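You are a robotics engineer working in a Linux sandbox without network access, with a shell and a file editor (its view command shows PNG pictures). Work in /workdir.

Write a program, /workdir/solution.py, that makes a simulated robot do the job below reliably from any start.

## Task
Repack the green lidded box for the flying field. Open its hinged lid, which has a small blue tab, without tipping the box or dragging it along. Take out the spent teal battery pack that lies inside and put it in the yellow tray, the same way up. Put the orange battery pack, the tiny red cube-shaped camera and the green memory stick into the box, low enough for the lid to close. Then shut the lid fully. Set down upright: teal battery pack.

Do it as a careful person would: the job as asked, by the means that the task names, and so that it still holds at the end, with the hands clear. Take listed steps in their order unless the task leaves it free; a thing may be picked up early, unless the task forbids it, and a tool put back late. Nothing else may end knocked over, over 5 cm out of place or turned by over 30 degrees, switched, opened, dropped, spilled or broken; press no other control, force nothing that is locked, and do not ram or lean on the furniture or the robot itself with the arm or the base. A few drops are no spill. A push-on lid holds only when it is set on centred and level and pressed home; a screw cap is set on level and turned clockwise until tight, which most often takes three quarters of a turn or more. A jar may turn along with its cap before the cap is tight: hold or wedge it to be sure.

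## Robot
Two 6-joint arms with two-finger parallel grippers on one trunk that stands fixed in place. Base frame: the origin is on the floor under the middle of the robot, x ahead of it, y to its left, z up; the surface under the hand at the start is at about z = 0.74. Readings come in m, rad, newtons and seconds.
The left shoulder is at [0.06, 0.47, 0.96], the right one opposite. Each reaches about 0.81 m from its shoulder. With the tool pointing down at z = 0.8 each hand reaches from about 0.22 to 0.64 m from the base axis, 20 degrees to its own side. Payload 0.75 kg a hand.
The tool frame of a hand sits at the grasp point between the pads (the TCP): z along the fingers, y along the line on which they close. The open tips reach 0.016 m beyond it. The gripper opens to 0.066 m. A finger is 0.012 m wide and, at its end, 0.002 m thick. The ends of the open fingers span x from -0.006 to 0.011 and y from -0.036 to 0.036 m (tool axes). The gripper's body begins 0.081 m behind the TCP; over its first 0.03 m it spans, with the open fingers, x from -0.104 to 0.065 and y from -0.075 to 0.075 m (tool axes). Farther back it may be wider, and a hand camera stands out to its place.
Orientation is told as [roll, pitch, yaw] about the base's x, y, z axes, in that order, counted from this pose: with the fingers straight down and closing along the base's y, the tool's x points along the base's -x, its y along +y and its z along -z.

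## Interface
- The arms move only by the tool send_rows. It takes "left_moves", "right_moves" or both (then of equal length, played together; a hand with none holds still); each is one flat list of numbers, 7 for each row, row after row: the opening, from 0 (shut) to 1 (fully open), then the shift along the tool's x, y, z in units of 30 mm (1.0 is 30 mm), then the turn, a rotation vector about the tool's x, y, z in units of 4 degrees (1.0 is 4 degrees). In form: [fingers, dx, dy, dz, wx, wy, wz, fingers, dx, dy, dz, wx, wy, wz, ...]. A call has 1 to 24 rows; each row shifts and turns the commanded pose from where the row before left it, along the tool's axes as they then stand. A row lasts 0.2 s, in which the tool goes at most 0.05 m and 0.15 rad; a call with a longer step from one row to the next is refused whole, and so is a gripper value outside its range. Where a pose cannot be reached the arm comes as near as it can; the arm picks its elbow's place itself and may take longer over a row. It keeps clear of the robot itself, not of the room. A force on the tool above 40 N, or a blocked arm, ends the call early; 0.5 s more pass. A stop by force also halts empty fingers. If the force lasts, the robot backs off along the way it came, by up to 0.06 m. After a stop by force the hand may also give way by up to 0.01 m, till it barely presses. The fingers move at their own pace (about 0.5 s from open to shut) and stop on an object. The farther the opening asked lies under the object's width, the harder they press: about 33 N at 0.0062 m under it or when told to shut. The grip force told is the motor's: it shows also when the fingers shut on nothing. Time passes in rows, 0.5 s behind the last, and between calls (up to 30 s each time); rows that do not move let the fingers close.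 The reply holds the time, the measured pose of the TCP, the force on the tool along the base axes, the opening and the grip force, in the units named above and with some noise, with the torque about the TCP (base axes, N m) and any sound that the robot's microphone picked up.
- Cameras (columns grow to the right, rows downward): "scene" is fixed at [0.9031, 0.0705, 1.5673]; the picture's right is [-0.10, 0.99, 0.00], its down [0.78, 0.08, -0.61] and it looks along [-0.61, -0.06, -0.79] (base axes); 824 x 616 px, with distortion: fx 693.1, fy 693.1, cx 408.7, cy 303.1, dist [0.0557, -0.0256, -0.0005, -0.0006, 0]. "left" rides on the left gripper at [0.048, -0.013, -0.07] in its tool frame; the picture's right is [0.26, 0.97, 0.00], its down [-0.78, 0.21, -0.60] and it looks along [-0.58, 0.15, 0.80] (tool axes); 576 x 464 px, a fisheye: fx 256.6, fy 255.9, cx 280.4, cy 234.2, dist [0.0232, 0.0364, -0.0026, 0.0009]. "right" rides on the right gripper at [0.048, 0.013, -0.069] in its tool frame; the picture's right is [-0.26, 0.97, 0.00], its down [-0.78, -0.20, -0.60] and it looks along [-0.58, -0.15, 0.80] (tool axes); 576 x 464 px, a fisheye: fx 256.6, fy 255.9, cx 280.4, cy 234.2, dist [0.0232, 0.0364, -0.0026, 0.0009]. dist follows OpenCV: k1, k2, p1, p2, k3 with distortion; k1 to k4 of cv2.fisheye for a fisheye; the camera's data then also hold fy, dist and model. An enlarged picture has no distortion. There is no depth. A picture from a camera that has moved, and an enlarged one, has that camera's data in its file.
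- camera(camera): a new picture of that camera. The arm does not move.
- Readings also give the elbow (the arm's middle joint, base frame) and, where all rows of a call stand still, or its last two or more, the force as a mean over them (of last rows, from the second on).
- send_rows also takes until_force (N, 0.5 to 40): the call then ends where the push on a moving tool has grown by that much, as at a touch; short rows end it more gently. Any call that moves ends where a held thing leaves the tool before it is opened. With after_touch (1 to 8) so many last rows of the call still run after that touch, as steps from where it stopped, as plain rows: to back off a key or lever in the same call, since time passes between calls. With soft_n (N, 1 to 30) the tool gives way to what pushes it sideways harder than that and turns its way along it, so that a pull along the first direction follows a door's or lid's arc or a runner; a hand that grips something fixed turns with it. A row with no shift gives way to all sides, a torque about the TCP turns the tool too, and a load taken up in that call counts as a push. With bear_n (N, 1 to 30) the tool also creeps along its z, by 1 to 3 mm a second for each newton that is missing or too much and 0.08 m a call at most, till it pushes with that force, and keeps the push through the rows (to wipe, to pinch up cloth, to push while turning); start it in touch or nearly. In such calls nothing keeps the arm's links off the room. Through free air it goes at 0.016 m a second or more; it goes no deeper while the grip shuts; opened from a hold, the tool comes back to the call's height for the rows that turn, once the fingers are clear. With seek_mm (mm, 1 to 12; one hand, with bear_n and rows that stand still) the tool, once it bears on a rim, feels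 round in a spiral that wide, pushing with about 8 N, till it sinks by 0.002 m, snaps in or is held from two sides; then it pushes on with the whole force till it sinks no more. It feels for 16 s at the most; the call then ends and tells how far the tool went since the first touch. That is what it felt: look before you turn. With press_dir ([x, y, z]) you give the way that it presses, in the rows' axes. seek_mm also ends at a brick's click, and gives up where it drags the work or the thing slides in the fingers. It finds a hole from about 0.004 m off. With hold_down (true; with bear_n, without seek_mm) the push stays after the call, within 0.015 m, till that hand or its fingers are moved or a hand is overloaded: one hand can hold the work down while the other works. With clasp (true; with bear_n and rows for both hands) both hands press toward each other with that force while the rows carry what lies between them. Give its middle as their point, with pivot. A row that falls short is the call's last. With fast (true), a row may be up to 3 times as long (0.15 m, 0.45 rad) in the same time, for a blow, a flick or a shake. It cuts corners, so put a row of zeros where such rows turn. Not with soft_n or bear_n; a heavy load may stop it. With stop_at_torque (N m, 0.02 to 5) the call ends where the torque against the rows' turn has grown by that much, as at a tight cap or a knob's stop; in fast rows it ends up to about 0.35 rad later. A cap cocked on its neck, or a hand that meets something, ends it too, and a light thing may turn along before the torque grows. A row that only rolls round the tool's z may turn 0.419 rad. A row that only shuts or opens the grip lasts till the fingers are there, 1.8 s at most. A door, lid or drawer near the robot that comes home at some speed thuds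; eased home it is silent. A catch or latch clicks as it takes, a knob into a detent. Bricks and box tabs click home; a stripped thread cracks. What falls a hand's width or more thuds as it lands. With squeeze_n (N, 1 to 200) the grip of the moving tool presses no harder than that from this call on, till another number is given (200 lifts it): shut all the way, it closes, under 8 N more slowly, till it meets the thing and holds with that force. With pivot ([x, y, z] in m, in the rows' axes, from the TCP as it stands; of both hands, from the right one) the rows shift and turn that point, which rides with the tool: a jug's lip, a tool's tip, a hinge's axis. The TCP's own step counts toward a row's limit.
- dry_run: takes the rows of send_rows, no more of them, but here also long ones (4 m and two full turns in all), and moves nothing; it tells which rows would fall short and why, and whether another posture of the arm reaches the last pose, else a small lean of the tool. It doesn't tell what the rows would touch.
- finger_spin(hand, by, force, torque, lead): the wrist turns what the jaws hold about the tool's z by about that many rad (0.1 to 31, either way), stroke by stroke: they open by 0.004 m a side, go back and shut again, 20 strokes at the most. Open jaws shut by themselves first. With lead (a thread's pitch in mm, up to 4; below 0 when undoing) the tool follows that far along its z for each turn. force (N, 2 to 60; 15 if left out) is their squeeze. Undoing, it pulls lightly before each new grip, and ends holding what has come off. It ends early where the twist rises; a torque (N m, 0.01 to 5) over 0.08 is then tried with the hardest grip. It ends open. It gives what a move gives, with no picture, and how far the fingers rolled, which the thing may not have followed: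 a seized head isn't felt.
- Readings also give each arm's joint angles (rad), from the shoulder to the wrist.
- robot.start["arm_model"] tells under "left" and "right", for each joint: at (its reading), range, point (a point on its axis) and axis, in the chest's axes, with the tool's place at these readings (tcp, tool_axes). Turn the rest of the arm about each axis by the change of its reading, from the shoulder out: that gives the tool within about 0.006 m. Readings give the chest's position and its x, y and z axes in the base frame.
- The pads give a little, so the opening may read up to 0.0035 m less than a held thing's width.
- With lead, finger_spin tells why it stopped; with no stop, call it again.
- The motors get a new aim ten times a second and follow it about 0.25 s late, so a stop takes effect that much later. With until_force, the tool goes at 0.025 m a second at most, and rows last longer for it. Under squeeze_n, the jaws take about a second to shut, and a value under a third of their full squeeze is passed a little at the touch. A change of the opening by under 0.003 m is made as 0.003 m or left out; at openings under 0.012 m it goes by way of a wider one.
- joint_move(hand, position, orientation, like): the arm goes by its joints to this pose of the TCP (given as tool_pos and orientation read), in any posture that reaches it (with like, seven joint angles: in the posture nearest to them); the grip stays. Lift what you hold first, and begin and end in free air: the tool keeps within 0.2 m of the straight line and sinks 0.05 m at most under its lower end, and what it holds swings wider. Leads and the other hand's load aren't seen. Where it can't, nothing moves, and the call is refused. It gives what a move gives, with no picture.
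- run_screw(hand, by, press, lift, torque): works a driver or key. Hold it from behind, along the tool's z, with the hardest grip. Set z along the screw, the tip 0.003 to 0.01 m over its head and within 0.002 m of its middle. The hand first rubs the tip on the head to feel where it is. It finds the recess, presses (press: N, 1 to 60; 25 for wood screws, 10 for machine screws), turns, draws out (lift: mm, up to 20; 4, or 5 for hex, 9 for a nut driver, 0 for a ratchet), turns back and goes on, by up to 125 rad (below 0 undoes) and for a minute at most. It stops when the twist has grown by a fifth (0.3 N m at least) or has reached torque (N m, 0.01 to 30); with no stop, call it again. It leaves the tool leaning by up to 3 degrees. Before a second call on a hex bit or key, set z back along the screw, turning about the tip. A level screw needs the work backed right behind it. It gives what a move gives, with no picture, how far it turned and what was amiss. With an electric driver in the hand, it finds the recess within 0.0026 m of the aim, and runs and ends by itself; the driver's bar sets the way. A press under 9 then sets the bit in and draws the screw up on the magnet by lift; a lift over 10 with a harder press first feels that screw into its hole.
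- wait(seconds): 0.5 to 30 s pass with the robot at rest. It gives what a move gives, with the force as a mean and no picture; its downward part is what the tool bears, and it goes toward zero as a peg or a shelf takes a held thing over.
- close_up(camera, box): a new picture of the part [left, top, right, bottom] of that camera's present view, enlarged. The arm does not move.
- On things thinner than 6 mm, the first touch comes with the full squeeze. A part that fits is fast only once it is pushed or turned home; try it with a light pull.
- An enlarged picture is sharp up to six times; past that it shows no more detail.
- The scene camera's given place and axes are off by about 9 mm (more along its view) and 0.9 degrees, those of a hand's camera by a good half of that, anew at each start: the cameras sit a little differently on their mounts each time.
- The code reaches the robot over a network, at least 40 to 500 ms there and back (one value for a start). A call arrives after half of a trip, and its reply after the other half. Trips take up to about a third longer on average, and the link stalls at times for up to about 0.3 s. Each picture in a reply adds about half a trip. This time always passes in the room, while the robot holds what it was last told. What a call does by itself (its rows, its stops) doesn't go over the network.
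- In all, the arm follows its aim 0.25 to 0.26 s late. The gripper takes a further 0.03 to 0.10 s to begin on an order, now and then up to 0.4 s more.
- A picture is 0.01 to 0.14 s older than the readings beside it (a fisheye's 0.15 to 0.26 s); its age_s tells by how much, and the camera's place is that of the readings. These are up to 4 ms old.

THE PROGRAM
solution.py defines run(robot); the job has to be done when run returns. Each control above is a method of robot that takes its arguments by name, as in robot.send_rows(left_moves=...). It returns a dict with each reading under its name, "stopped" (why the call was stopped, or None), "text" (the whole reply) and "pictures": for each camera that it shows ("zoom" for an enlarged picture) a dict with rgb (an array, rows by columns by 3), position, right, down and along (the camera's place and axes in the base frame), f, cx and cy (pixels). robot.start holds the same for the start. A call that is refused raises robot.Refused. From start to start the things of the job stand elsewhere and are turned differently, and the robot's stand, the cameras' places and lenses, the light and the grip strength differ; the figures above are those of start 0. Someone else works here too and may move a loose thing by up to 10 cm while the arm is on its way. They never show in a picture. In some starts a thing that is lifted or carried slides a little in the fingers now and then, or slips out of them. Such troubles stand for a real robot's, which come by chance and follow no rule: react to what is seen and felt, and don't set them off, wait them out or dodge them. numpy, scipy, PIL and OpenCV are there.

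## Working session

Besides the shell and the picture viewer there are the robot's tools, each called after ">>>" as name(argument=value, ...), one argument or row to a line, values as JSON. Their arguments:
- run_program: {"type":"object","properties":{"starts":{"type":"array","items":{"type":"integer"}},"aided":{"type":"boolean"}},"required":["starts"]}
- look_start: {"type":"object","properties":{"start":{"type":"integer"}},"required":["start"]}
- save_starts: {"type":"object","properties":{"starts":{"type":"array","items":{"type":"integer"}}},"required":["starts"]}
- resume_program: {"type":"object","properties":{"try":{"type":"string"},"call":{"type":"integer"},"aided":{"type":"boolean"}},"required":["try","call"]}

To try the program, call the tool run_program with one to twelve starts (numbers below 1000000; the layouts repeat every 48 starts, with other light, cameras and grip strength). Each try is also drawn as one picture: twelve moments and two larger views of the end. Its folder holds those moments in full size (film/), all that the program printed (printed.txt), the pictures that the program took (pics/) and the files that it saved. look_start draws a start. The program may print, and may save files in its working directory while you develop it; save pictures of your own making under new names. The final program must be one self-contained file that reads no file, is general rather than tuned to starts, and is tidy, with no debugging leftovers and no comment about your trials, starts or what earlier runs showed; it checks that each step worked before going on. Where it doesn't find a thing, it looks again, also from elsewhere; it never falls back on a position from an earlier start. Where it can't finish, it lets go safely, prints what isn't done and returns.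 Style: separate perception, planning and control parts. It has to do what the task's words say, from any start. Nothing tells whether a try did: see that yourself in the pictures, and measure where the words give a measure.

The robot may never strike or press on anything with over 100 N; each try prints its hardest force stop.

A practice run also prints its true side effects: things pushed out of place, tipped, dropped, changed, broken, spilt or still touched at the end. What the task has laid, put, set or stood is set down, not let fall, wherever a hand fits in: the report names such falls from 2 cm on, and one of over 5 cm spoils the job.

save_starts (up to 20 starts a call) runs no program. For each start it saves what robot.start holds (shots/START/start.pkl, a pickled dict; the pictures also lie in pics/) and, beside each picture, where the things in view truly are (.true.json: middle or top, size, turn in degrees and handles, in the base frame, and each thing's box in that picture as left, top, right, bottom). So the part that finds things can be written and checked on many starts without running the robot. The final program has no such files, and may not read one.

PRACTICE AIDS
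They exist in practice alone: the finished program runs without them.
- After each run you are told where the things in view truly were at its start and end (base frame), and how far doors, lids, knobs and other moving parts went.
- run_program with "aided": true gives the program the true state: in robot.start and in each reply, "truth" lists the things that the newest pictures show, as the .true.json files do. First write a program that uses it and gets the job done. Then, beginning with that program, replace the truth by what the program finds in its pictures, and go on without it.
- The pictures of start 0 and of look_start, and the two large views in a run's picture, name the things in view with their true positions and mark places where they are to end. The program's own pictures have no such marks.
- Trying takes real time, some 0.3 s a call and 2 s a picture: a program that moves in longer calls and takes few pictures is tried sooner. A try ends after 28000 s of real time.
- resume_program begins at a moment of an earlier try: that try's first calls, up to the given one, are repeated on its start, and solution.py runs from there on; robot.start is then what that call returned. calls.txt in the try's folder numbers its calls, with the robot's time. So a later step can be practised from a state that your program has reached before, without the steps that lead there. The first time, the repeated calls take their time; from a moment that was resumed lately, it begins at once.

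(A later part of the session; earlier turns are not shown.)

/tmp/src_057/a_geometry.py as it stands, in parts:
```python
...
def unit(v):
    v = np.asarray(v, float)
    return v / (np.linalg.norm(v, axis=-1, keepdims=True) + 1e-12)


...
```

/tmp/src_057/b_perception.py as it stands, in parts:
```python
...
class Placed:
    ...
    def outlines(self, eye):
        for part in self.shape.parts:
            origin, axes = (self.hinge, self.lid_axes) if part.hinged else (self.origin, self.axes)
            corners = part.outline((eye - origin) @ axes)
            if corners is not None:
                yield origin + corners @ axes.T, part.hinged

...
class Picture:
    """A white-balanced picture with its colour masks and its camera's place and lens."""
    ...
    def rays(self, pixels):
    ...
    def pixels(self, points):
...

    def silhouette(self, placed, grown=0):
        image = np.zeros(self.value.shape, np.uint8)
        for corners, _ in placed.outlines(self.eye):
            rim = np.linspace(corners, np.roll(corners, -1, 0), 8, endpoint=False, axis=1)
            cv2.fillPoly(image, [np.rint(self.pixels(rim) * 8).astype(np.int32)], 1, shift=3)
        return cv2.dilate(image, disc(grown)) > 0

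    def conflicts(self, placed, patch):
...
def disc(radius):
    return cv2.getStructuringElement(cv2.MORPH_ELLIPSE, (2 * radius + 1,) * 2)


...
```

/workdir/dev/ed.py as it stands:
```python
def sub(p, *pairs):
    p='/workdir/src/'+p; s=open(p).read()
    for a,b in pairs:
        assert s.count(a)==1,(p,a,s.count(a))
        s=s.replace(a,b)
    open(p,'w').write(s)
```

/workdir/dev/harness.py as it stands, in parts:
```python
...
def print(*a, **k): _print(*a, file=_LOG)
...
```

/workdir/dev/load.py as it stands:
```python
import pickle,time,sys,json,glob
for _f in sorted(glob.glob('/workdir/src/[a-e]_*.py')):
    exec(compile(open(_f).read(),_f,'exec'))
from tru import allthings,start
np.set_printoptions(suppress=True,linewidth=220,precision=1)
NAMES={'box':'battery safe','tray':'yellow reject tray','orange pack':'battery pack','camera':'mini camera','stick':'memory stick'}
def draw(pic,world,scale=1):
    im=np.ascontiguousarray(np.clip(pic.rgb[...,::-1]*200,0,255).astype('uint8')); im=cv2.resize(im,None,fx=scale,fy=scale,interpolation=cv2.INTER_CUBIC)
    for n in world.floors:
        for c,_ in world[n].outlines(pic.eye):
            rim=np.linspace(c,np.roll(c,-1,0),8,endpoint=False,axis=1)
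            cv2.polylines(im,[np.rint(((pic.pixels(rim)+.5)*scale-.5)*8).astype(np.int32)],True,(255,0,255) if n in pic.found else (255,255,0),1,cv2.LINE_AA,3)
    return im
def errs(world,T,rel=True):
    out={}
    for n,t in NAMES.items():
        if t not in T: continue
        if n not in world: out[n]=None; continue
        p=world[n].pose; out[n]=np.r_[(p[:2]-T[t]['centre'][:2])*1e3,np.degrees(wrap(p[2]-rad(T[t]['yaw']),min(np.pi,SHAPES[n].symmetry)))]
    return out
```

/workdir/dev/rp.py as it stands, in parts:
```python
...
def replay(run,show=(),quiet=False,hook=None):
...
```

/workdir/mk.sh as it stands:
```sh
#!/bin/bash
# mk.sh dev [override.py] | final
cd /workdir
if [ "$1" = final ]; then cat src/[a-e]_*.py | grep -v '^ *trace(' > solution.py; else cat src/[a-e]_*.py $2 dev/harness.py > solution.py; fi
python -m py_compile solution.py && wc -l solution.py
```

```bash
cd /workdir/dev && export OMP_NUM_THREADS=1 && cat > cnt.py <<'E'
# how often does an outline reach behind a hand camera, and how much does clipping change the mask?
from rp import *
old=Picture.silhouette
def in_front(self,corners):
    depths=(corners-self.eye)@self.axes[:,2]; kept=[]
    for a,b,p,q in zip(corners,np.roll(corners,-1,0),depths,np.roll(depths,-1)):
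        if p>0: kept.append(a)
        if (p>0)!=(q>0): kept.append(a+(b-a)*p/(p-q))
    return np.array(kept)
def new(self,placed,grown=0):
    image=np.zeros(self.value.shape,np.uint8)
    for corners,_ in placed.outlines(self.eye):
        corners=in_front(self,corners)
        if len(corners):
            rim=np.linspace(corners,np.roll(corners,-1,0),8,endpoint=False,axis=1)
            cv2.fillPoly(image,[np.rint(self.pixels(rim)*8).astype(np.int32)],1,shift=3)
    return cv2.dilate(image,disc(grown))>0
def exact(self,placed):
    v,u=np.mgrid[0:self.value.shape[0]:4,0:self.value.shape[1]:4]; r=self.rays(np.column_stack([u.ravel(),v.ravel()]).astype(float)); m=np.zeros(len(r),bool)
    for c,_ in placed.outlines(self.eye):
        n=unit(np.cross(np.roll(c,-1,0)-c,c-self.eye)); m|=(r@n.T).max(1)<0
    return m.reshape(u.shape)
cur=[0]; seen={}
def sil(self,placed,grown=0):
    a=old(self,placed,grown)
    if any((((c-self.eye)@self.axes[:,2])<=0).any() for c,_ in placed.outlines(self.eye)):
        e=exact(self,placed); o=(old(self,placed)[::4,::4]^e).mean(); n=(new(self,placed)[::4,::4]^e).mean()
        k=(cur[0],placed.shape.colour); seen[k]=np.maximum(seen.get(k,0),[o,n])
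    return a
Picture.silhouette=sil
def hook(w,n,a,k,c): cur[0]=c
import io,contextlib
for run in sys.argv[1:]:
    seen.clear()
    with contextlib.redirect_stdout(io.StringIO()): replay(run+'/',quiet=True,hook=hook)
    print(run,len(seen),'worst new %.3f'%max([v[1] for v in seen.values()],default=0),[(k,'%.2f>%.2f'%tuple(v)) for k,v in seen.items() if max(v)>0.015],flush=True)
E
time python cnt.py 060_start147 056_start136 056_start138 056_start143 056_start144 048_start123 048_start124 048_start125 048_start126 048_start127 048_start128 048_start129
```

```text
060_start147 54 worst new 0.006 [((216, 'green'), '1.00>0.00'), ((220, 'green'), '1.00>0.00'), ((243, 'green'), '0.66>0.00'), ((248, 'green'), '0.92>0.00'), ((258, 'green'), '0.92>0.00'), ((258, 'teal'), '0.81>0.00'), ((279, 'green'), '0.92>0.00'), ((279, 'teal'), '0.50>0.00')]
056_start136 78 worst new 0.003 [((177, 'green'), '0.70>0.00'), ((177, 'teal'), '1.00>0.00'), ((194, 'green'), '0.71>0.00'), ((194, 'teal'), '1.00>0.00'), ((200, 'green'), '0.94>0.00'), ((204, 'green'), '0.97>0.00'), ((210, 'green'), '0.84>0.00'), ((225, 'green'), '0.91>0.00')]
056_start138 47 worst new 0.387 [((200, 'green'), '0.65>0.39'), ((207, 'green'), '0.85>0.00'), ((213, 'green'), '0.97>0.00')]
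056_start143 51 worst new 0.003 [((214, 'green'), '0.64>0.00')]
056_start144 58 worst new 0.004 []
048_start123 47 worst new 0.003 []
048_start124 45 worst new 0.003 [((157, 'green'), '0.34>0.00')]
048_start125 48 worst new 0.003 [((252, 'green'), '0.60>0.00'), ((263, 'green'), '0.61>0.00')]
048_start126 30 worst new 0.003 []
048_start127 46 worst new 0.004 [((152, 'green'), '0.75>0.00')]
048_start128 37 worst new 0.003 [((146, 'green'), '0.67>0.00')]
048_start129 39 worst new 0.003 []
real	1m56.992s
user	1m55.805s
sys	0m3.488s
```

```bash
cd /workdir/dev && export OMP_NUM_THREADS=1 && python - <<'E'
from ed import sub
sub('b_perception.py',('''    def silhouette(self, placed, grown=0):
        image = np.zeros(self.value.shape, np.uint8)
        for corners, _ in placed.outlines(self.eye):
            rim = np.linspace(corners, np.roll(corners, -1, 0), 8, endpoint=False, axis=1)
            cv2.fillPoly(image, [np.rint(self.pixels(rim) * 8).astype(np.int32)], 1, shift=3)
        return cv2.dilate(image, disc(grown)) > 0
''','''    def in_front(self, corners):
        """The directions to the corners of a convex outline, cut off where it reaches behind the camera."""
        rays, kept = corners - self.eye, []
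        for ray, following in zip(rays, np.roll(rays, -1, 0)):
            depth, following_depth = ray @ self.axes[:, 2], following @ self.axes[:, 2]
            if depth > 0:
                kept.append(ray)
            if (depth > 0) != (following_depth > 0):
                kept.append(ray + (following - ray) * depth / (depth - following_depth))
        return unit(np.reshape(kept, (-1, 3)))

    def silhouette(self, placed, grown=0):
        image = np.zeros(self.value.shape, np.uint8)
        for corners, _ in placed.outlines(self.eye):
            rim = self.in_front(corners)
            for _ in range(3):
                rim = np.stack([rim, unit(rim + np.roll(rim, -1, 0))], 1).reshape(-1, 3)
            if len(rim):
                cv2.fillPoly(image, [np.rint(self.pixels(self.eye + rim) * 8).astype(np.int32)], 1, shift=3)
        return cv2.dilate(image, disc(grown)) > 0
'''))
E
grep -n "^def unit" -A5 ../src/a_geometry.py
cat > cnt.py <<'E'
from rp import *
new=Picture.silhouette
def exact(self,placed):
    v,u=np.mgrid[0:self.value.shape[0]:4,0:self.value.shape[1]:4]; r=self.rays(np.column_stack([u.ravel(),v.ravel()]).astype(float)); m=np.zeros(len(r),bool)
    for c,_ in placed.outlines(self.eye):
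        n=unit(np.cross(np.roll(c,-1,0)-c,c-self.eye)); m|=(r@n.T).max(1)<0
    return m.reshape(u.shape)
cur=[0]; seen={}
def sil(self,placed,grown=0):
    if any((((c-self.eye)@self.axes[:,2])<=0).any() for c,_ in placed.outlines(self.eye)):
        k=(cur[0],placed.shape.colour); seen[k]=max(seen.get(k,0),(new(self,placed)[::4,::4]^exact(self,placed)).mean())
    return new(self,placed,grown)
Picture.silhouette=sil
def hook(w,n,a,k,c): cur[0]=c
import io,contextlib
for run in sys.argv[1:]:
    seen.clear()
    with contextlib.redirect_stdout(io.StringIO()): replay(run+'/',quiet=True,hook=hook)
    print(run,len(seen),'worst %.3f'%max(seen.values(),default=0),flush=True)
E
python cnt.py 060_start147 056_start136 056_start138 056_start143 048_start125 048_start127 048_start128
python rp.py 060_start147/ | tail -32
```

```text
20:def unit(v):
21-    v = np.asarray(v, float)
22-    return v / (np.linalg.norm(v, axis=-1, keepdims=True) + 1e-12)
23-
24-
25-def turn(vector):
060_start147 54 worst 0.004
056_start136 78 worst 0.003
056_start138 47 worst 0.003
056_start143 51 worst 0.003
048_start125 48 worst 0.004
048_start127 46 worst 0.003
048_start128 37 worst 0.003
060_start147/ 132 right  box(7,4,0)lid107.0/106.0 tea(-0,0,-0)
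060_start147/ 139 right  tra(1,-1,-0) ora(2,-1,1) cam(0,2,5)
060_start147/ 161 right  box(7,4,-0)lid107.0/106.0 tra(1,-2,0) ora(2,-2,1) tea(2,-2,1) cam(0,1,6)
060_start147/ 165 right  box(7,3,-0)lid106.9/106.0 tra(-0,-1,0) ora(1,-0,1) cam(-0,2,2)
060_start147/ 172 right  box(7,2,0)lid106.9/106.0 tra(-0,-0,0) ora(1,0,-0) cam(-0,2,2)
060_start147/ 177 right  box(7,2,0)lid106.9/106.0 tra(0,-0,1) ora(1,-1,0) tea(1,-1,1)
060_start147/ 182 right  tra(0,-0,0) ora(1,-1,-0) tea(1,-1,1)
060_start147/ 190 right  box(7,2,0)lid106.9/106.0 tra(0,1,1) tea(-1,-2,-0)
060_start147/ 210 right  box(7,3,0)lid106.9/106.1 tra(1,2,1) ora(1,-1,-0) tea(-1,-3,0)
060_start147/ 216 left  cam(-1,2,1)
060_start147/ 220 left  cam(-1,2,1)
060_start147/ 228 left  box(7,3,0)lid106.9/106.1 ora(0,-0,2)
060_start147/ 243 left  box(6,4,0)lid106.9/106.1 ora(-0,0,3) cam(-1,-0,-0)
060_start147/ 248 left  sti(4,-3,1)
060_start147/ 251 scene  box(6,4,1)lid106.8/106.1 tra(1,-1,0) ora(0,0,1) tea(-2,-2,1) cam(-1,-0,0)
060_start147/ 254 left  box(6,3,1)lid106.9/106.1 sti(2,-3,1)
060_start147/ 258 left  sti(2,-3,1)
060_start147/ 261 scene  box(7,3,1)lid106.9/106.1 tra(1,-1,0) ora(0,1,0) tea(-3,-2,1) cam(-0,0,1)
060_start147/ 264 left  box(7,3,1)lid107.0/106.1 sti(1,-4,0)
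060_start147/ 269 left  sti(2,-3,1)
060_start147/ 276 left  box(7,4,1)lid106.9/106.1 sti(3,-2,1)
060_start147/ 279 left  sti(3,-2,0)
060_start147/ 282 scene  box(7,3,1)lid106.9/106.1 tra(1,-1,0) ora(0,1,0) tea(-3,-2,1) cam(-0,0,1)
060_start147/ 285 left  box(7,4,1)lid107.0/106.1 sti(2,-4,3)
060_start147/ 289 left  box(7,4,1)lid107.0/106.1 sti(3,-3,1)
060_start147/ 296 left  box(7,4,1)lid107.0/106.1 sti(3,-2,1)
060_start147/ 306 left  box(7,4,1)lid107.0/106.1 ora(-1,0,0)
060_start147/ 320 left  box(7,4,1)lid107.0/106.2 tra(1,1,0) ora(-1,0,0) sti(5,1,6) cam(-0,0,1)
060_start147/ 323 scene  box(7,4,1)lid106.9/106.2 tra(1,-0,0) ora(-0,1,0) tea(-4,-2,1) sti(5,1,6) cam(-0,0,1)
060_start147/ 331 scene  box(6,4,1)lid57.5/56.7 tra(2,-1,0) ora(1,-0,-0) tea(-3,-2,1)
060_start147/ 348 right  box(7,3,0)lid0.0/-0.0 seam tra(-0,-0,-0) tea(-3,-2,1)
060_start147/ 350 scene  box(6,4,0)lid0.0/-0.0 tra(2,-2,0) tea(-2,-3,1)
```

```bash
cd /workdir/dev && export OMP_NUM_THREADS=1 && cat > cmp2.py <<'E'
# replay every recorded run with the present and the earlier silhouette; list the pictures whose findings differ
from rp import *
import io,contextlib,re
new=Picture.silhouette
def old(self,placed,grown=0):
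    image=np.zeros(self.value.shape,np.uint8)
    for corners,_ in placed.outlines(self.eye):
        rim=np.linspace(corners,np.roll(corners,-1,0),8,endpoint=False,axis=1)
        cv2.fillPoly(image,[np.rint(self.pixels(rim)*8).astype(np.int32)],1,shift=3)
    return cv2.dilate(image,disc(grown))>0
for run in sys.argv[1:]:
    o=[]
    for f in(old,new):
        Picture.silhouette=f; s=io.StringIO()
        with contextlib.redirect_stdout(s): replay(run+'/')
        o.append(s.getvalue().splitlines())
    nm=lambda l:re.findall(r'([a-z]{3})[\(\?]',l)
    num=lambda l:np.array([float(x) for g in re.findall(r'\(([^)]*)\)',l) for x in g.split(',')])
    d=[(a,b) for a,b in zip(*o) if nm(a)!=nm(b) or len(num(a))!=len(num(b)) or (len(num(a)) and abs(num(a)-num(b)).max()>3)]
    print(run,len(o[0]),'pictures,',len(d),'differ',flush=True)
    for a,b in d[:5]: print('   -',a.split(' ',1)[1]); print('   +',b.split(' ',1)[1])
E
timeout 570 python cmp2.py 056_start136 056_start138 056_start143 056_start144 048_start1{23,24,25,26,27,28,29,30,31,32,33,34} 047_start1{12,13,14,15,16,17}
```

```text
056_start136 40 pictures, 3 differ
   - 194 right  box(-4,-1,0)lid104.7/105.5 cam(-1,0,-0)
   + 194 right  box(-4,-0,0)lid104.7/105.5 tea(1,-0,-2) cam(0,-2,-0)
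   - 204 left 
   + 204 left  sti(-1,5,0)
   - 225 left  box(-4,-0,0)lid104.7/105.5
   + 225 left  box(-4,-1,0)lid104.7/105.5 sti(1,5,-1)
056_start138 39 pictures, 1 differ
   - 188 left  box(-5,-2,-1)lid105.6/106.4 tra(-2,1,-2) sti(-8,-2,-1)
   + 188 left  box(-5,-2,-1)lid105.6/106.4 tra(-2,1,-2)
056_start143 38 pictures, 0 differ
056_start144 46 pictures, 0 differ
048_start123 35 pictures, 1 differ
   - 75 scene  tra(2,2,-0) ora(3,2,0) sti(6,3,-0) cam(1,2,1)
   + 75 scene  box(-1,6,1)lid56.1/56.5 tra(0,-1,-0) ora(1,-1,1) sti(4,-1,-0) cam(-2,-1,1)
048_start124 40 pictures, 1 differ
   - 107 right  tra(-6,-1,-0)
   + 107 right  box(0,-5,-0)lid105.4/105.6 tra(-6,-1,-0)
048_start125 42 pictures, 0 differ
048_start126 38 pictures, 0 differ
048_start127 37 pictures, 0 differ
048_start128 34 pictures, 0 differ
048_start129 41 pictures, 0 differ
048_start130 37 pictures, 2 differ
   - 101 scene  box(-0,5,1)lid104.8/105.6 tra(5,-5,0) ora(0,-6,2) tea(1,-4,1)
   + 101 scene  box(0,4,1)lid104.9/105.6 tra(5,-5,1) tea(2,-4,2)
   - 106 right  tra(5,-5,0) ora(1,-7,1) tea(1,-4,1) sti(-5,-4,2)
   + 106 right  box(1,3,1)lid104.9/105.6 tra(5,-2,1) ora(-1,-3,1) tea(-0,-0,1) sti(-6,-2,2)
048_start131 37 pictures, 1 differ
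   - 196 left 
   + 196 left  sti(4,-1,-1)
048_start132 39 pictures, 0 differ
048_start133 34 pictures, 0 differ
048_start134 40 pictures, 1 differ
   - 26 right  tra(-2,2,-1) ora(-1,2,-0)
   + 26 right  box(11,-6,-1)lid0.0/-0.0 seam tra(-2,1,-1) ora(-1,2,0)
047_start112 34 pictures, 0 differ
047_start113 34 pictures, 0 differ
047_start114 41 pictures, 0 differ
047_start115 34 pictures, 0 differ
047_start116 38 pictures, 1 differ
   - 74 scene  box(4,9,0)lid56.2/58.0 tra(5,-5,1) ora(1,-4,-3) tea(1,-5,2) cam(-2,-5,1)
   + 74 scene  box(4,8,0)lid56.2/58.0 tra(5,-5,1) tea(1,-5,2) cam(-2,-5,1)
047_start117 38 pictures, 0 differ
```

```bash
cd /workdir && ./mk.sh final && grep -n "trace\|_tb\|truth\|open(\|pickle\|imwrite" solution.py | head; awk 'length>120' solution.py | wc -l; python -m pyflakes solution.py 2>/dev/null | head; cp solution.py /tmp/final_061.py; rm -rf /tmp/src_061; cp -r src /tmp/src_061; diff /tmp/final_057.py solution.py
```

```text
2332 solution.py
0
425a426,436
>     def in_front(self, corners):
>         """The directions to the corners of a convex outline, cut off where it reaches behind the camera."""
>         rays, kept = corners - self.eye, []
>         for ray, following in zip(rays, np.roll(rays, -1, 0)):
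>             depth, following_depth = ray @ self.axes[:, 2], following @ self.axes[:, 2]
>             if depth > 0:
>                 kept.append(ray)
>             if (depth > 0) != (following_depth > 0):
>                 kept.append(ray + (following - ray) * depth / (depth - following_depth))
>         return unit(np.reshape(kept, (-1, 3)))
> 
429,430c440,444
<             rim = np.linspace(corners, np.roll(corners, -1, 0), 8, endpoint=False, axis=1)
<             cv2.fillPoly(image, [np.rint(self.pixels(rim) * 8).astype(np.int32)], 1, shift=3)
---
>             rim = self.in_front(corners)
>             for _ in range(3):
>                 rim = np.stack([rim, unit(rim + np.roll(rim, -1, 0))], 1).reshape(-1, 3)
>             if len(rim):
>                 cv2.fillPoly(image, [np.rint(self.pixels(self.eye + rim) * 8).astype(np.int32)], 1, shift=3)
```

>>> run_program(
  starts=[159,160,161,162,163,164,165,166,167,168,169,170],
  aided=false,
)

```text
start 159: the program ran to its end; ended at 678 s after 285 calls; force stops 0; side effects: none; picture: runs/061_start159/film.png
truly, at the start (base frame, m): battery safe lid middle [0.428, -0.051, 0.813], turned to -0.0 degrees (shut 0.0, open 115.0); yellow reject tray middle [0.347, -0.251, 0.75], turned 129.0 degrees; battery pack middle [0.24, -0.114, 0.759], turned -114.0 degrees; battery safe middle [0.428, -0.05, 0.775], turned 0.0 degrees; mini camera middle [0.359, 0.087, 0.749], turned -179.0 degrees; memory stick middle [0.266, 0.038, 0.744], turned 20.0 degrees; capacitor middle [0.279, 0.282, 0.751], turned 45.0 degrees; paper cup middle [0.401, 0.345, 0.786], turned 133.0 degrees
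truly, at the end (base frame, m): battery safe lid middle [0.423, -0.045, 0.813], turned to -0.0 degrees (shut 0.0, open 115.0); battery pack middle [0.345, -0.248, 0.766], turned -50.0 degrees; yellow reject tray middle [0.347, -0.251, 0.75], turned 129.0 degrees; battery pack middle [0.485, -0.059, 0.763], turned 4.0 degrees; battery safe middle [0.423, -0.045, 0.775], turned 3.0 degrees; mini camera middle [0.388, -0.065, 0.753], turned -102.0 degrees; paper cup middle [0.401, 0.345, 0.786], turned 133.0 degrees; half-built quadcopter middle [0.563, 0.434, 0.758], turned 63.0 degrees
truly, parts that move: battery safe lid turns from 0 (shut) to 115 (open) degrees: -0 at the start, -0 to 105.6 on the way, -0 at the end
Setback: the orange pack is not where it was
The box is repacked and shut.

start 160: the program ran to its end; ended at 663 s after 270 calls; force stops 0; side effects: none; picture: runs/061_start160/film.png
truly, at the start (base frame, m): battery safe lid middle [0.577, -0.051, 0.813], turned to -0.0 degrees (shut 0.0, open 115.0); yellow reject tray middle [0.522, -0.268, 0.75], turned -141.0 degrees; battery pack middle [0.36, -0.212, 0.759], turned 22.0 degrees; battery safe middle [0.577, -0.05, 0.775], turned 0.0 degrees; mini camera middle [0.341, 0.061, 0.749], turned -53.0 degrees; memory stick middle [0.299, -0.094, 0.744], turned 172.0 degrees; capacitor middle [0.279, 0.282, 0.751], turned 45.0 degrees; paper cup middle [0.401, 0.345, 0.786], turned 133.0 degrees
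truly, at the end (base frame, m): battery safe lid middle [0.574, -0.047, 0.813], turned to -0.0 degrees (shut 0.0, open 115.0); battery pack middle [0.524, -0.265, 0.766], turned 50.0 degrees; yellow reject tray middle [0.523, -0.268, 0.75], turned -141.0 degrees; battery pack middle [0.59, -0.023, 0.763], turned -140.0 degrees; battery safe middle [0.574, -0.046, 0.775], turned 3.0 degrees; memory stick middle [0.514, -0.006, 0.748], turned 78.0 degrees; paper cup middle [0.401, 0.345, 0.786], turned 133.0 degrees; capacitor middle [0.279, 0.282, 0.751], turned 45.0 degrees; half-built quadcopter middle [0.563, 0.434, 0.758], turned 63.0 degrees
truly, parts that move: battery safe lid turns from 0 (shut) to 115 (open) degrees: -0 at the start, -0 to 104.8 on the way, -0 at the end
The box is repacked and shut.

start 161: the program ran to its end; ended at 538 s after 261 calls; force stops 0; side effects: none; picture: runs/061_start161/film.png
truly, at the start (base frame, m): battery safe lid middle [0.606, -0.051, 0.813], turned to -0.0 degrees (shut 0.0, open 115.0); yellow reject tray middle [0.325, -0.197, 0.75], turned -101.0 degrees; battery pack middle [0.482, -0.185, 0.759], turned -74.0 degrees; battery safe middle [0.606, -0.05, 0.775], turned 0.0 degrees; mini camera middle [0.326, -0.02, 0.749], turned -72.0 degrees; memory stick middle [0.41, 0.048, 0.744], turned -144.0 degrees; capacitor middle [0.279, 0.282, 0.751], turned 45.0 degrees; paper cup middle [0.401, 0.345, 0.786], turned 133.0 degrees
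truly, at the end (base frame, m): battery safe lid middle [0.604, -0.049, 0.813], turned to -0.0 degrees (shut 0.0, open 115.0); battery pack middle [0.325, -0.198, 0.766], turned -101.0 degrees; yellow reject tray middle [0.325, -0.197, 0.75], turned -101.0 degrees; battery safe middle [0.604, -0.048, 0.775], turned 2.0 degrees; paper cup middle [0.401, 0.345, 0.786], turned 133.0 degrees; capacitor middle [0.337, 0.403, 0.751], turned 96.0 degrees; capacitor middle [0.279, 0.282, 0.751], turned 45.0 degrees; half-built quadcopter middle [0.563, 0.434, 0.758], turned 63.0 degrees; speed controller middle [0.444, 0.568, 0.743], turned 31.0 degrees; power lead middle [0.339, 0.612, 0.744], turned -82.0 degrees
truly, parts that move: battery safe lid turns from 0 (shut) to 115 (open) degrees: -0 at the start, -0 to 106.5 on the way, -0 at the end
Setback: the orange pack does not lie as planned
The box is repacked and shut.

start 162: the program ran to its end; ended at 601 s after 328 calls; force stops 0; side effects: none; picture: runs/061_start162/film.png
truly, at the start (base frame, m): battery safe lid middle [0.51, 0.093, 0.813], turned to -0.0 degrees (shut 0.0, open 115.0); yellow reject tray middle [0.458, -0.152, 0.75], turned -17.0 degrees; battery pack middle [0.293, -0.02, 0.759], turned -113.0 degrees; battery safe middle [0.51, 0.094, 0.775], turned 0.0 degrees; mini camera middle [0.4, 0.297, 0.749], turned 89.0 degrees; memory stick middle [0.387, 0.218, 0.744], turned 82.0 degrees; capacitor middle [0.329, 0.332, 0.751], turned 45.0 degrees; paper cup middle [0.451, 0.395, 0.786], turned 133.0 degrees
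truly, at the end (base frame, m): battery safe lid middle [0.507, 0.095, 0.813], turned to -0.0 degrees (shut 0.0, open 115.0); battery pack middle [0.462, -0.147, 0.766], turned -17.0 degrees; yellow reject tray middle [0.459, -0.151, 0.75], turned -17.0 degrees; battery pack middle [0.548, 0.08, 0.763], turned -11.0 degrees; battery safe middle [0.506, 0.095, 0.775], turned 4.0 degrees; mini camera middle [0.481, 0.11, 0.753], turned 123.0 degrees; memory stick middle [0.46, 0.057, 0.748], turned 154.0 degrees; paper cup middle [0.451, 0.395, 0.786], turned 133.0 degrees; capacitor middle [0.387, 0.453, 0.751], turned 96.0 degrees; capacitor middle [0.329, 0.332, 0.751], turned 45.0 degrees; half-built quadcopter middle [0.613, 0.484, 0.758], turned 63.0 degrees
truly, parts that move: battery safe lid turns from 0 (shut) to 115 (open) degrees: -0 at the start, -0 to 104.2 on the way, -0 at the end
Setback: the teal pack is not where it was
The box is repacked and shut.

start 163: the program ran to its end; ended at 547 s after 304 calls; force stops 0; side effects: none; picture: runs/061_start163/film.png
truly, at the start (base frame, m): battery safe lid middle [0.503, -0.051, 0.813], turned to -0.0 degrees (shut 0.0, open 115.0); yellow reject tray middle [0.356, -0.295, 0.75], turned 176.0 degrees; battery pack middle [0.268, -0.179, 0.759], turned 2.0 degrees; battery safe middle [0.503, -0.05, 0.775], turned 0.0 degrees; mini camera middle [0.286, 0.06, 0.749], turned 10.0 degrees; memory stick middle [0.351, 0.022, 0.744], turned 96.0 degrees; capacitor middle [0.279, 0.282, 0.751], turned 45.0 degrees; paper cup middle [0.401, 0.345, 0.786], turned 133.0 degrees
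truly, at the end (base frame, m): battery safe lid middle [0.498, -0.046, 0.813], turned to -0.0 degrees (shut 0.0, open 115.0); battery pack middle [0.355, -0.295, 0.766], turned -13.0 degrees; yellow reject tray middle [0.358, -0.294, 0.75], turned 176.0 degrees; battery pack middle [0.556, -0.029, 0.763], turned 33.0 degrees; battery safe middle [0.498, -0.046, 0.775], turned 2.0 degrees; mini camera middle [0.481, -0.052, 0.753], turned -12.0 degrees; memory stick middle [0.439, -0.057, 0.748], turned -103.0 degrees; paper cup middle [0.401, 0.345, 0.786], turned 133.0 degrees; capacitor middle [0.279, 0.282, 0.751], turned 45.0 degrees; half-built quadcopter middle [0.563, 0.434, 0.758], turned 63.0 degrees
truly, parts that move: battery safe lid turns from 0 (shut) to 115 (open) degrees: -0 at the start, -0 to 104.9 on the way, -0 at the end
Setback: the orange pack does not lie as planned
The box is repacked and shut.

start 164: the program ran to its end; ended at 541 s after 285 calls; force stops 0; side effects: none; picture: runs/061_start164/film.png
truly, at the start (base frame, m): battery safe lid middle [0.486, -0.101, 0.813], turned to -0.0 degrees (shut 0.0, open 115.0); yellow reject tray middle [0.426, -0.307, 0.75], turned -57.0 degrees; battery pack middle [0.276, -0.13, 0.759], turned 99.0 degrees; battery safe middle [0.486, -0.1, 0.775], turned 0.0 degrees; mini camera middle [0.31, 0.021, 0.749], turned -13.0 degrees; memory stick middle [0.389, 0.031, 0.744], turned 90.0 degrees; capacitor middle [0.229, 0.232, 0.751], turned 45.0 degrees; paper cup middle [0.351, 0.295, 0.786], turned 133.0 degrees
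truly, at the end (base frame, m): battery safe lid middle [0.485, -0.096, 0.813], turned to -0.0 degrees (shut 0.0, open 115.0); battery pack middle [0.424, -0.308, 0.766], turned -57.0 degrees; yellow reject tray middle [0.426, -0.307, 0.75], turned -57.0 degrees; battery pack middle [0.547, -0.074, 0.763], turned 33.0 degrees; battery safe middle [0.485, -0.095, 0.775], turned 3.0 degrees; mini camera middle [0.495, -0.128, 0.753], turned -102.0 degrees; memory stick middle [0.432, -0.113, 0.748], turned 3.0 degrees; paper cup middle [0.351, 0.295, 0.786], turned 133.0 degrees; speed controller middle [0.394, 0.518, 0.743], turned 31.0 degrees; half-built quadcopter middle [0.513, 0.384, 0.758], turned 63.0 degrees; power lead middle [0.29, 0.562, 0.744], turned -82.0 degrees; capacitor middle [0.229, 0.232, 0.751], turned 45.0 degrees; power lead middle [0.534, 0.6, 0.744], turned -26.0 degrees
truly, parts that move: battery safe lid turns from 0 (shut) to 115 (open) degrees: -0 at the start, -0 to 104.3 on the way, -0 at the end
The box is repacked and shut.

start 165: the program ran to its end; ended at 517 s after 289 calls; force stops 0; side effects: none; picture: runs/061_start165/film.png
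truly, at the start (base frame, m): battery safe lid middle [0.519, -0.051, 0.813], turned to -0.0 degrees (shut 0.0, open 115.0); yellow reject tray middle [0.297, -0.287, 0.75], turned -89.0 degrees; battery pack middle [0.325, -0.124, 0.759], turned 39.0 degrees; battery safe middle [0.519, -0.05, 0.775], turned 0.0 degrees; mini camera middle [0.331, 0.183, 0.749], turned 110.0 degrees; memory stick middle [0.356, 0.017, 0.744], turned 22.0 degrees; capacitor middle [0.279, 0.282, 0.751], turned 45.0 degrees; paper cup middle [0.401, 0.345, 0.786], turned 133.0 degrees
truly, at the end (base frame, m): battery safe lid middle [0.516, -0.046, 0.813], turned to -0.0 degrees (shut 0.0, open 115.0); battery pack middle [0.297, -0.281, 0.766], turned -94.0 degrees; yellow reject tray middle [0.297, -0.287, 0.75], turned -89.0 degrees; battery safe middle [0.516, -0.045, 0.775], turned 3.0 degrees; mini camera middle [0.522, -0.062, 0.753], turned 96.0 degrees; memory stick middle [0.458, -0.039, 0.748], turned 92.0 degrees; paper cup middle [0.401, 0.345, 0.786], turned 133.0 degrees; capacitor middle [0.279, 0.282, 0.751], turned 45.0 degrees; half-built quadcopter middle [0.563, 0.434, 0.758], turned 63.0 degrees
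truly, parts that move: battery safe lid turns from 0 (shut) to 115 (open) degrees: -0 at the start, -0 to 105.6 on the way, -0 at the end
The box is repacked and shut.

start 166: the program ran to its end; ended at 603 s after 297 calls; force stops 0; side effects: none; picture: runs/061_start166/film.png
truly, at the start (base frame, m): battery safe lid middle [0.51, 0.018, 0.813], turned to -0.0 degrees (shut 0.0, open 115.0); yellow reject tray middle [0.343, -0.25, 0.75], turned -79.0 degrees; battery pack middle [0.288, -0.003, 0.759], turned -129.0 degrees; battery safe middle [0.51, 0.019, 0.775], turned 0.0 degrees; mini camera middle [0.315, 0.279, 0.749], turned -180.0 degrees; memory stick middle [0.36, 0.106, 0.744], turned -79.0 degrees; capacitor middle [0.329, 0.232, 0.751], turned 45.0 degrees; paper cup middle [0.451, 0.295, 0.786], turned 133.0 degrees; capacitor middle [0.387, 0.353, 0.751], turned 96.0 degrees
truly, at the end (base frame, m): battery safe lid middle [0.507, 0.028, 0.813], turned to -0.0 degrees (shut 0.0, open 115.0); battery pack middle [0.342, -0.248, 0.766], turned -86.0 degrees; yellow reject tray middle [0.343, -0.25, 0.75], turned -79.0 degrees; battery pack middle [0.532, 0.013, 0.763], turned -13.0 degrees; battery safe middle [0.507, 0.028, 0.775], turned 1.0 degrees; mini camera middle [0.472, 0.024, 0.753], turned 89.0 degrees; memory stick middle [0.431, -0.011, 0.748], turned -178.0 degrees; paper cup middle [0.451, 0.295, 0.786], turned 133.0 degrees; capacitor middle [0.387, 0.353, 0.751], turned 96.0 degrees; capacitor middle [0.329, 0.232, 0.751], turned 45.0 degrees; half-built quadcopter middle [0.613, 0.384, 0.758], turned 63.0 degrees
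truly, parts that move: battery safe lid turns from 0 (shut) to 115 (open) degrees: -0 at the start, -0 to 105.2 on the way, -0 at the end
Setback: the fingers missed the stick
The box is repacked and shut.

start 167: the program ran to its end; ended at 572 s after 279 calls; force stops 0; side effects: none; picture: runs/061_start167/film.png
truly, at the start (base frame, m): battery safe lid middle [0.567, -0.001, 0.813], turned to -0.0 degrees (shut 0.0, open 115.0); yellow reject tray middle [0.492, -0.225, 0.75], turned -118.0 degrees; battery pack middle [0.278, -0.151, 0.759], turned 122.0 degrees; battery safe middle [0.567, 0.0, 0.775], turned 0.0 degrees; mini camera middle [0.365, 0.267, 0.749], turned 106.0 degrees; memory stick middle [0.312, 0.035, 0.744], turned -43.0 degrees; capacitor middle [0.279, 0.332, 0.751], turned 45.0 degrees; paper cup middle [0.401, 0.395, 0.786], turned 133.0 degrees
truly, at the end (base frame, m): battery safe lid middle [0.564, 0.007, 0.813], turned to -0.0 degrees (shut 0.0, open 115.0); battery pack middle [0.492, -0.224, 0.766], turned 59.0 degrees; yellow reject tray middle [0.493, -0.225, 0.75], turned -117.0 degrees; battery pack middle [0.574, 0.043, 0.763], turned 32.0 degrees; battery safe middle [0.564, 0.008, 0.775], turned 2.0 degrees; mini camera middle [0.528, -0.015, 0.753], turned -91.0 degrees; memory stick middle [0.571, 0.042, 0.786], turned -149.0 degrees; paper cup middle [0.401, 0.395, 0.786], turned 133.0 degrees; capacitor middle [0.279, 0.332, 0.751], turned 45.0 degrees; half-built quadcopter middle [0.563, 0.484, 0.758], turned 63.0 degrees; speed controller middle [0.444, 0.618, 0.743], turned 31.0 degrees; power lead middle [0.34, 0.662, 0.744], turned -82.0 degrees
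truly, parts that move: battery safe lid turns from 0 (shut) to 115 (open) degrees: -0 at the start, -0 to 105 on the way, -0 at the end
The box is repacked and shut.

start 168: the program ran to its end; ended at 552 s after 291 calls; force stops 0; side effects: none; picture: runs/061_start168/film.png
truly, at the start (base frame, m): battery safe lid middle [0.581, -0.101, 0.813], turned to -0.0 degrees (shut 0.0, open 115.0); yellow reject tray middle [0.355, -0.307, 0.75], turned -87.0 degrees; battery pack middle [0.405, -0.176, 0.759], turned 55.0 degrees; battery safe middle [0.581, -0.1, 0.775], turned 0.0 degrees; mini camera middle [0.32, 0.155, 0.749], turned 174.0 degrees; memory stick middle [0.517, 0.009, 0.744], turned 6.0 degrees; capacitor middle [0.229, 0.232, 0.751], turned 45.0 degrees; paper cup middle [0.351, 0.295, 0.786], turned 133.0 degrees
truly, at the end (base frame, m): battery safe lid middle [0.571, -0.096, 0.813], turned to -0.0 degrees (shut 0.0, open 115.0); battery pack middle [0.355, -0.307, 0.766], turned -89.0 degrees; yellow reject tray middle [0.355, -0.307, 0.75], turned -87.0 degrees; battery pack middle [0.63, -0.093, 0.763], turned 12.0 degrees; battery safe middle [0.571, -0.095, 0.775], turned 2.0 degrees; paper cup middle [0.351, 0.295, 0.786], turned 133.0 degrees; half-built quadcopter middle [0.513, 0.384, 0.758], turned 63.0 degrees; capacitor middle [0.229, 0.232, 0.751], turned 45.0 degrees; power lead middle [0.534, 0.6, 0.744], turned -26.0 degrees
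truly, parts that move: battery safe lid turns from 0 (shut) to 115 (open) degrees: -0 at the start, -0 to 106 on the way, -0 at the end
The box is repacked and shut.

start 169: the program ran to its end; ended at 531 s after 267 calls; force stops 0; side effects: none; picture: runs/061_start169/film.png
truly, at the start (base frame, m): battery safe lid middle [0.596, -0.051, 0.813], turned to -0.0 degrees (shut 0.0, open 115.0); yellow reject tray middle [0.539, -0.274, 0.75], turned 159.0 degrees; battery pack middle [0.443, -0.15, 0.759], turned 93.0 degrees; battery safe middle [0.596, -0.05, 0.775], turned 0.0 degrees; mini camera middle [0.282, 0.137, 0.749], turned -161.0 degrees; memory stick middle [0.294, -0.07, 0.744], turned 20.0 degrees; capacitor middle [0.279, 0.282, 0.751], turned 45.0 degrees; paper cup middle [0.401, 0.345, 0.786], turned 133.0 degrees
truly, at the end (base frame, m): battery safe lid middle [0.593, -0.046, 0.813], turned to -0.0 degrees (shut 0.0, open 115.0); battery pack middle [0.542, -0.274, 0.766], turned -26.0 degrees; yellow reject tray middle [0.54, -0.274, 0.75], turned 159.0 degrees; battery pack middle [0.604, -0.027, 0.763], turned 33.0 degrees; battery safe middle [0.593, -0.045, 0.775], turned 3.0 degrees; memory stick middle [0.601, -0.029, 0.786], turned -147.0 degrees; paper cup middle [0.401, 0.345, 0.786], turned 133.0 degrees; capacitor middle [0.279, 0.282, 0.751], turned 45.0 degrees; half-built quadcopter middle [0.563, 0.434, 0.758], turned 63.0 degrees
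truly, parts that move: battery safe lid turns from 0 (shut) to 115 (open) degrees: -0 at the start, -0 to 104.8 on the way, -0 at the end
The box is repacked and shut.

start 170: the program ran to its end; ended at 612 s after 335 calls; force stops 0; side effects: none; picture: runs/061_start170/film.png
truly, at the start (base frame, m): battery safe lid middle [0.523, -0.051, 0.813], turned to -0.0 degrees (shut 0.0, open 115.0); yellow reject tray middle [0.421, -0.253, 0.75], turned 67.0 degrees; battery pack middle [0.272, -0.052, 0.759], turned -161.0 degrees; battery safe middle [0.523, -0.05, 0.775], turned 0.0 degrees; mini camera middle [0.24, 0.212, 0.749], turned -112.0 degrees; memory stick middle [0.452, 0.074, 0.744], turned 116.0 degrees; capacitor middle [0.279, 0.282, 0.751], turned 45.0 degrees; paper cup middle [0.401, 0.345, 0.786], turned 133.0 degrees
truly, at the end (base frame, m): battery safe lid middle [0.52, -0.046, 0.813], turned to -0.0 degrees (shut 0.0, open 115.0); battery pack middle [0.423, -0.252, 0.766], turned -113.0 degrees; yellow reject tray middle [0.421, -0.253, 0.75], turned 67.0 degrees; battery pack middle [0.574, -0.025, 0.763], turned 41.0 degrees; battery safe middle [0.52, -0.045, 0.775], turned 3.0 degrees; mini camera middle [0.503, -0.014, 0.753], turned -41.0 degrees; memory stick middle [0.462, -0.044, 0.748], turned 94.0 degrees; paper cup middle [0.401, 0.345, 0.786], turned 133.0 degrees; capacitor middle [0.279, 0.282, 0.751], turned 45.0 degrees; half-built quadcopter middle [0.563, 0.434, 0.758], turned 63.0 degrees; speed controller middle [0.444, 0.568, 0.743], turned 31.0 degrees; power lead middle [0.34, 0.612, 0.744], turned -82.0 degrees
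truly, parts that move: battery safe lid turns from 0 (shut) to 115 (open) degrees: -0 at the start, -0 to 106.3 on the way, -0 at the end
Setback: the camera does not lie as planned
The box is repacked and shut.
```

```bash
cd /workdir && export OMP_NUM_THREADS=1 && cat dev/vf.py && python dev/vf.py 061 && python -c "
import cv2; print(cv2.imread('v/a.png').shape)"
```

```text
# contents check of final-build runs: vf.py RUN [starts]  -> v/a.png: last hand picture into the open box + film frame 10
import sys,glob,re,json,cv2,numpy as np
tiles=[]
for d in sorted(glob.glob(f'/workdir/runs/{sys.argv[1]}_start*'),key=lambda f:int(f.split('start')[1])):
    s=d.split('start')[1]
    if sys.argv[2:] and s not in sys.argv[2:]: continue
    P=sorted(glob.glob(d+'/pics/*.png'))
    sc=[p for p in P if 'scene' in p]
    # the overview before the lid is shut: last scene picture that directly follows a hand picture and is followed by a scene picture
    idx=[i for i in range(1,len(P)-1) if 'scene' in P[i] and 'scene' not in P[i-1] and 'scene' in P[i+1]]
    i=idx[-1] if idx else len(P)-3
    hand=cv2.imread(P[i-1])[20:380,108:468]; 
    scene=cv2.imread(P[i]); hsv=cv2.cvtColor(cv2.GaussianBlur(scene,(0,0),2),cv2.COLOR_BGR2HSV); m=(hsv[...,0]>45)&(hsv[...,0]<85)&(hsv[...,1]>90)&(hsv[...,2]>35)
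    y,x=np.median(np.argwhere(m),0).astype(int); x=np.clip(x-25,130,824-130); y=np.clip(y,130,616-130)
    scene=cv2.resize(scene[y-130:y+130,x-130:x+130],(300,300),interpolation=cv2.INTER_CUBIC); hand=cv2.resize(hand,(300,300),interpolation=cv2.INTER_AREA)
    t=(255*(np.hstack([hand,scene])/255)**0.6).astype('uint8'); cv2.putText(t,s,(4,20),0,.7,(0,255,255),2); tiles.append(t)
while len(tiles)%3: tiles.append(0*tiles[0])
cv2.imwrite('/workdir/v/a.png',np.vstack([np.hstack(tiles[i:i+3]) for i in range(0,len(tiles),3)]))
(1200, 1800, 3)
```

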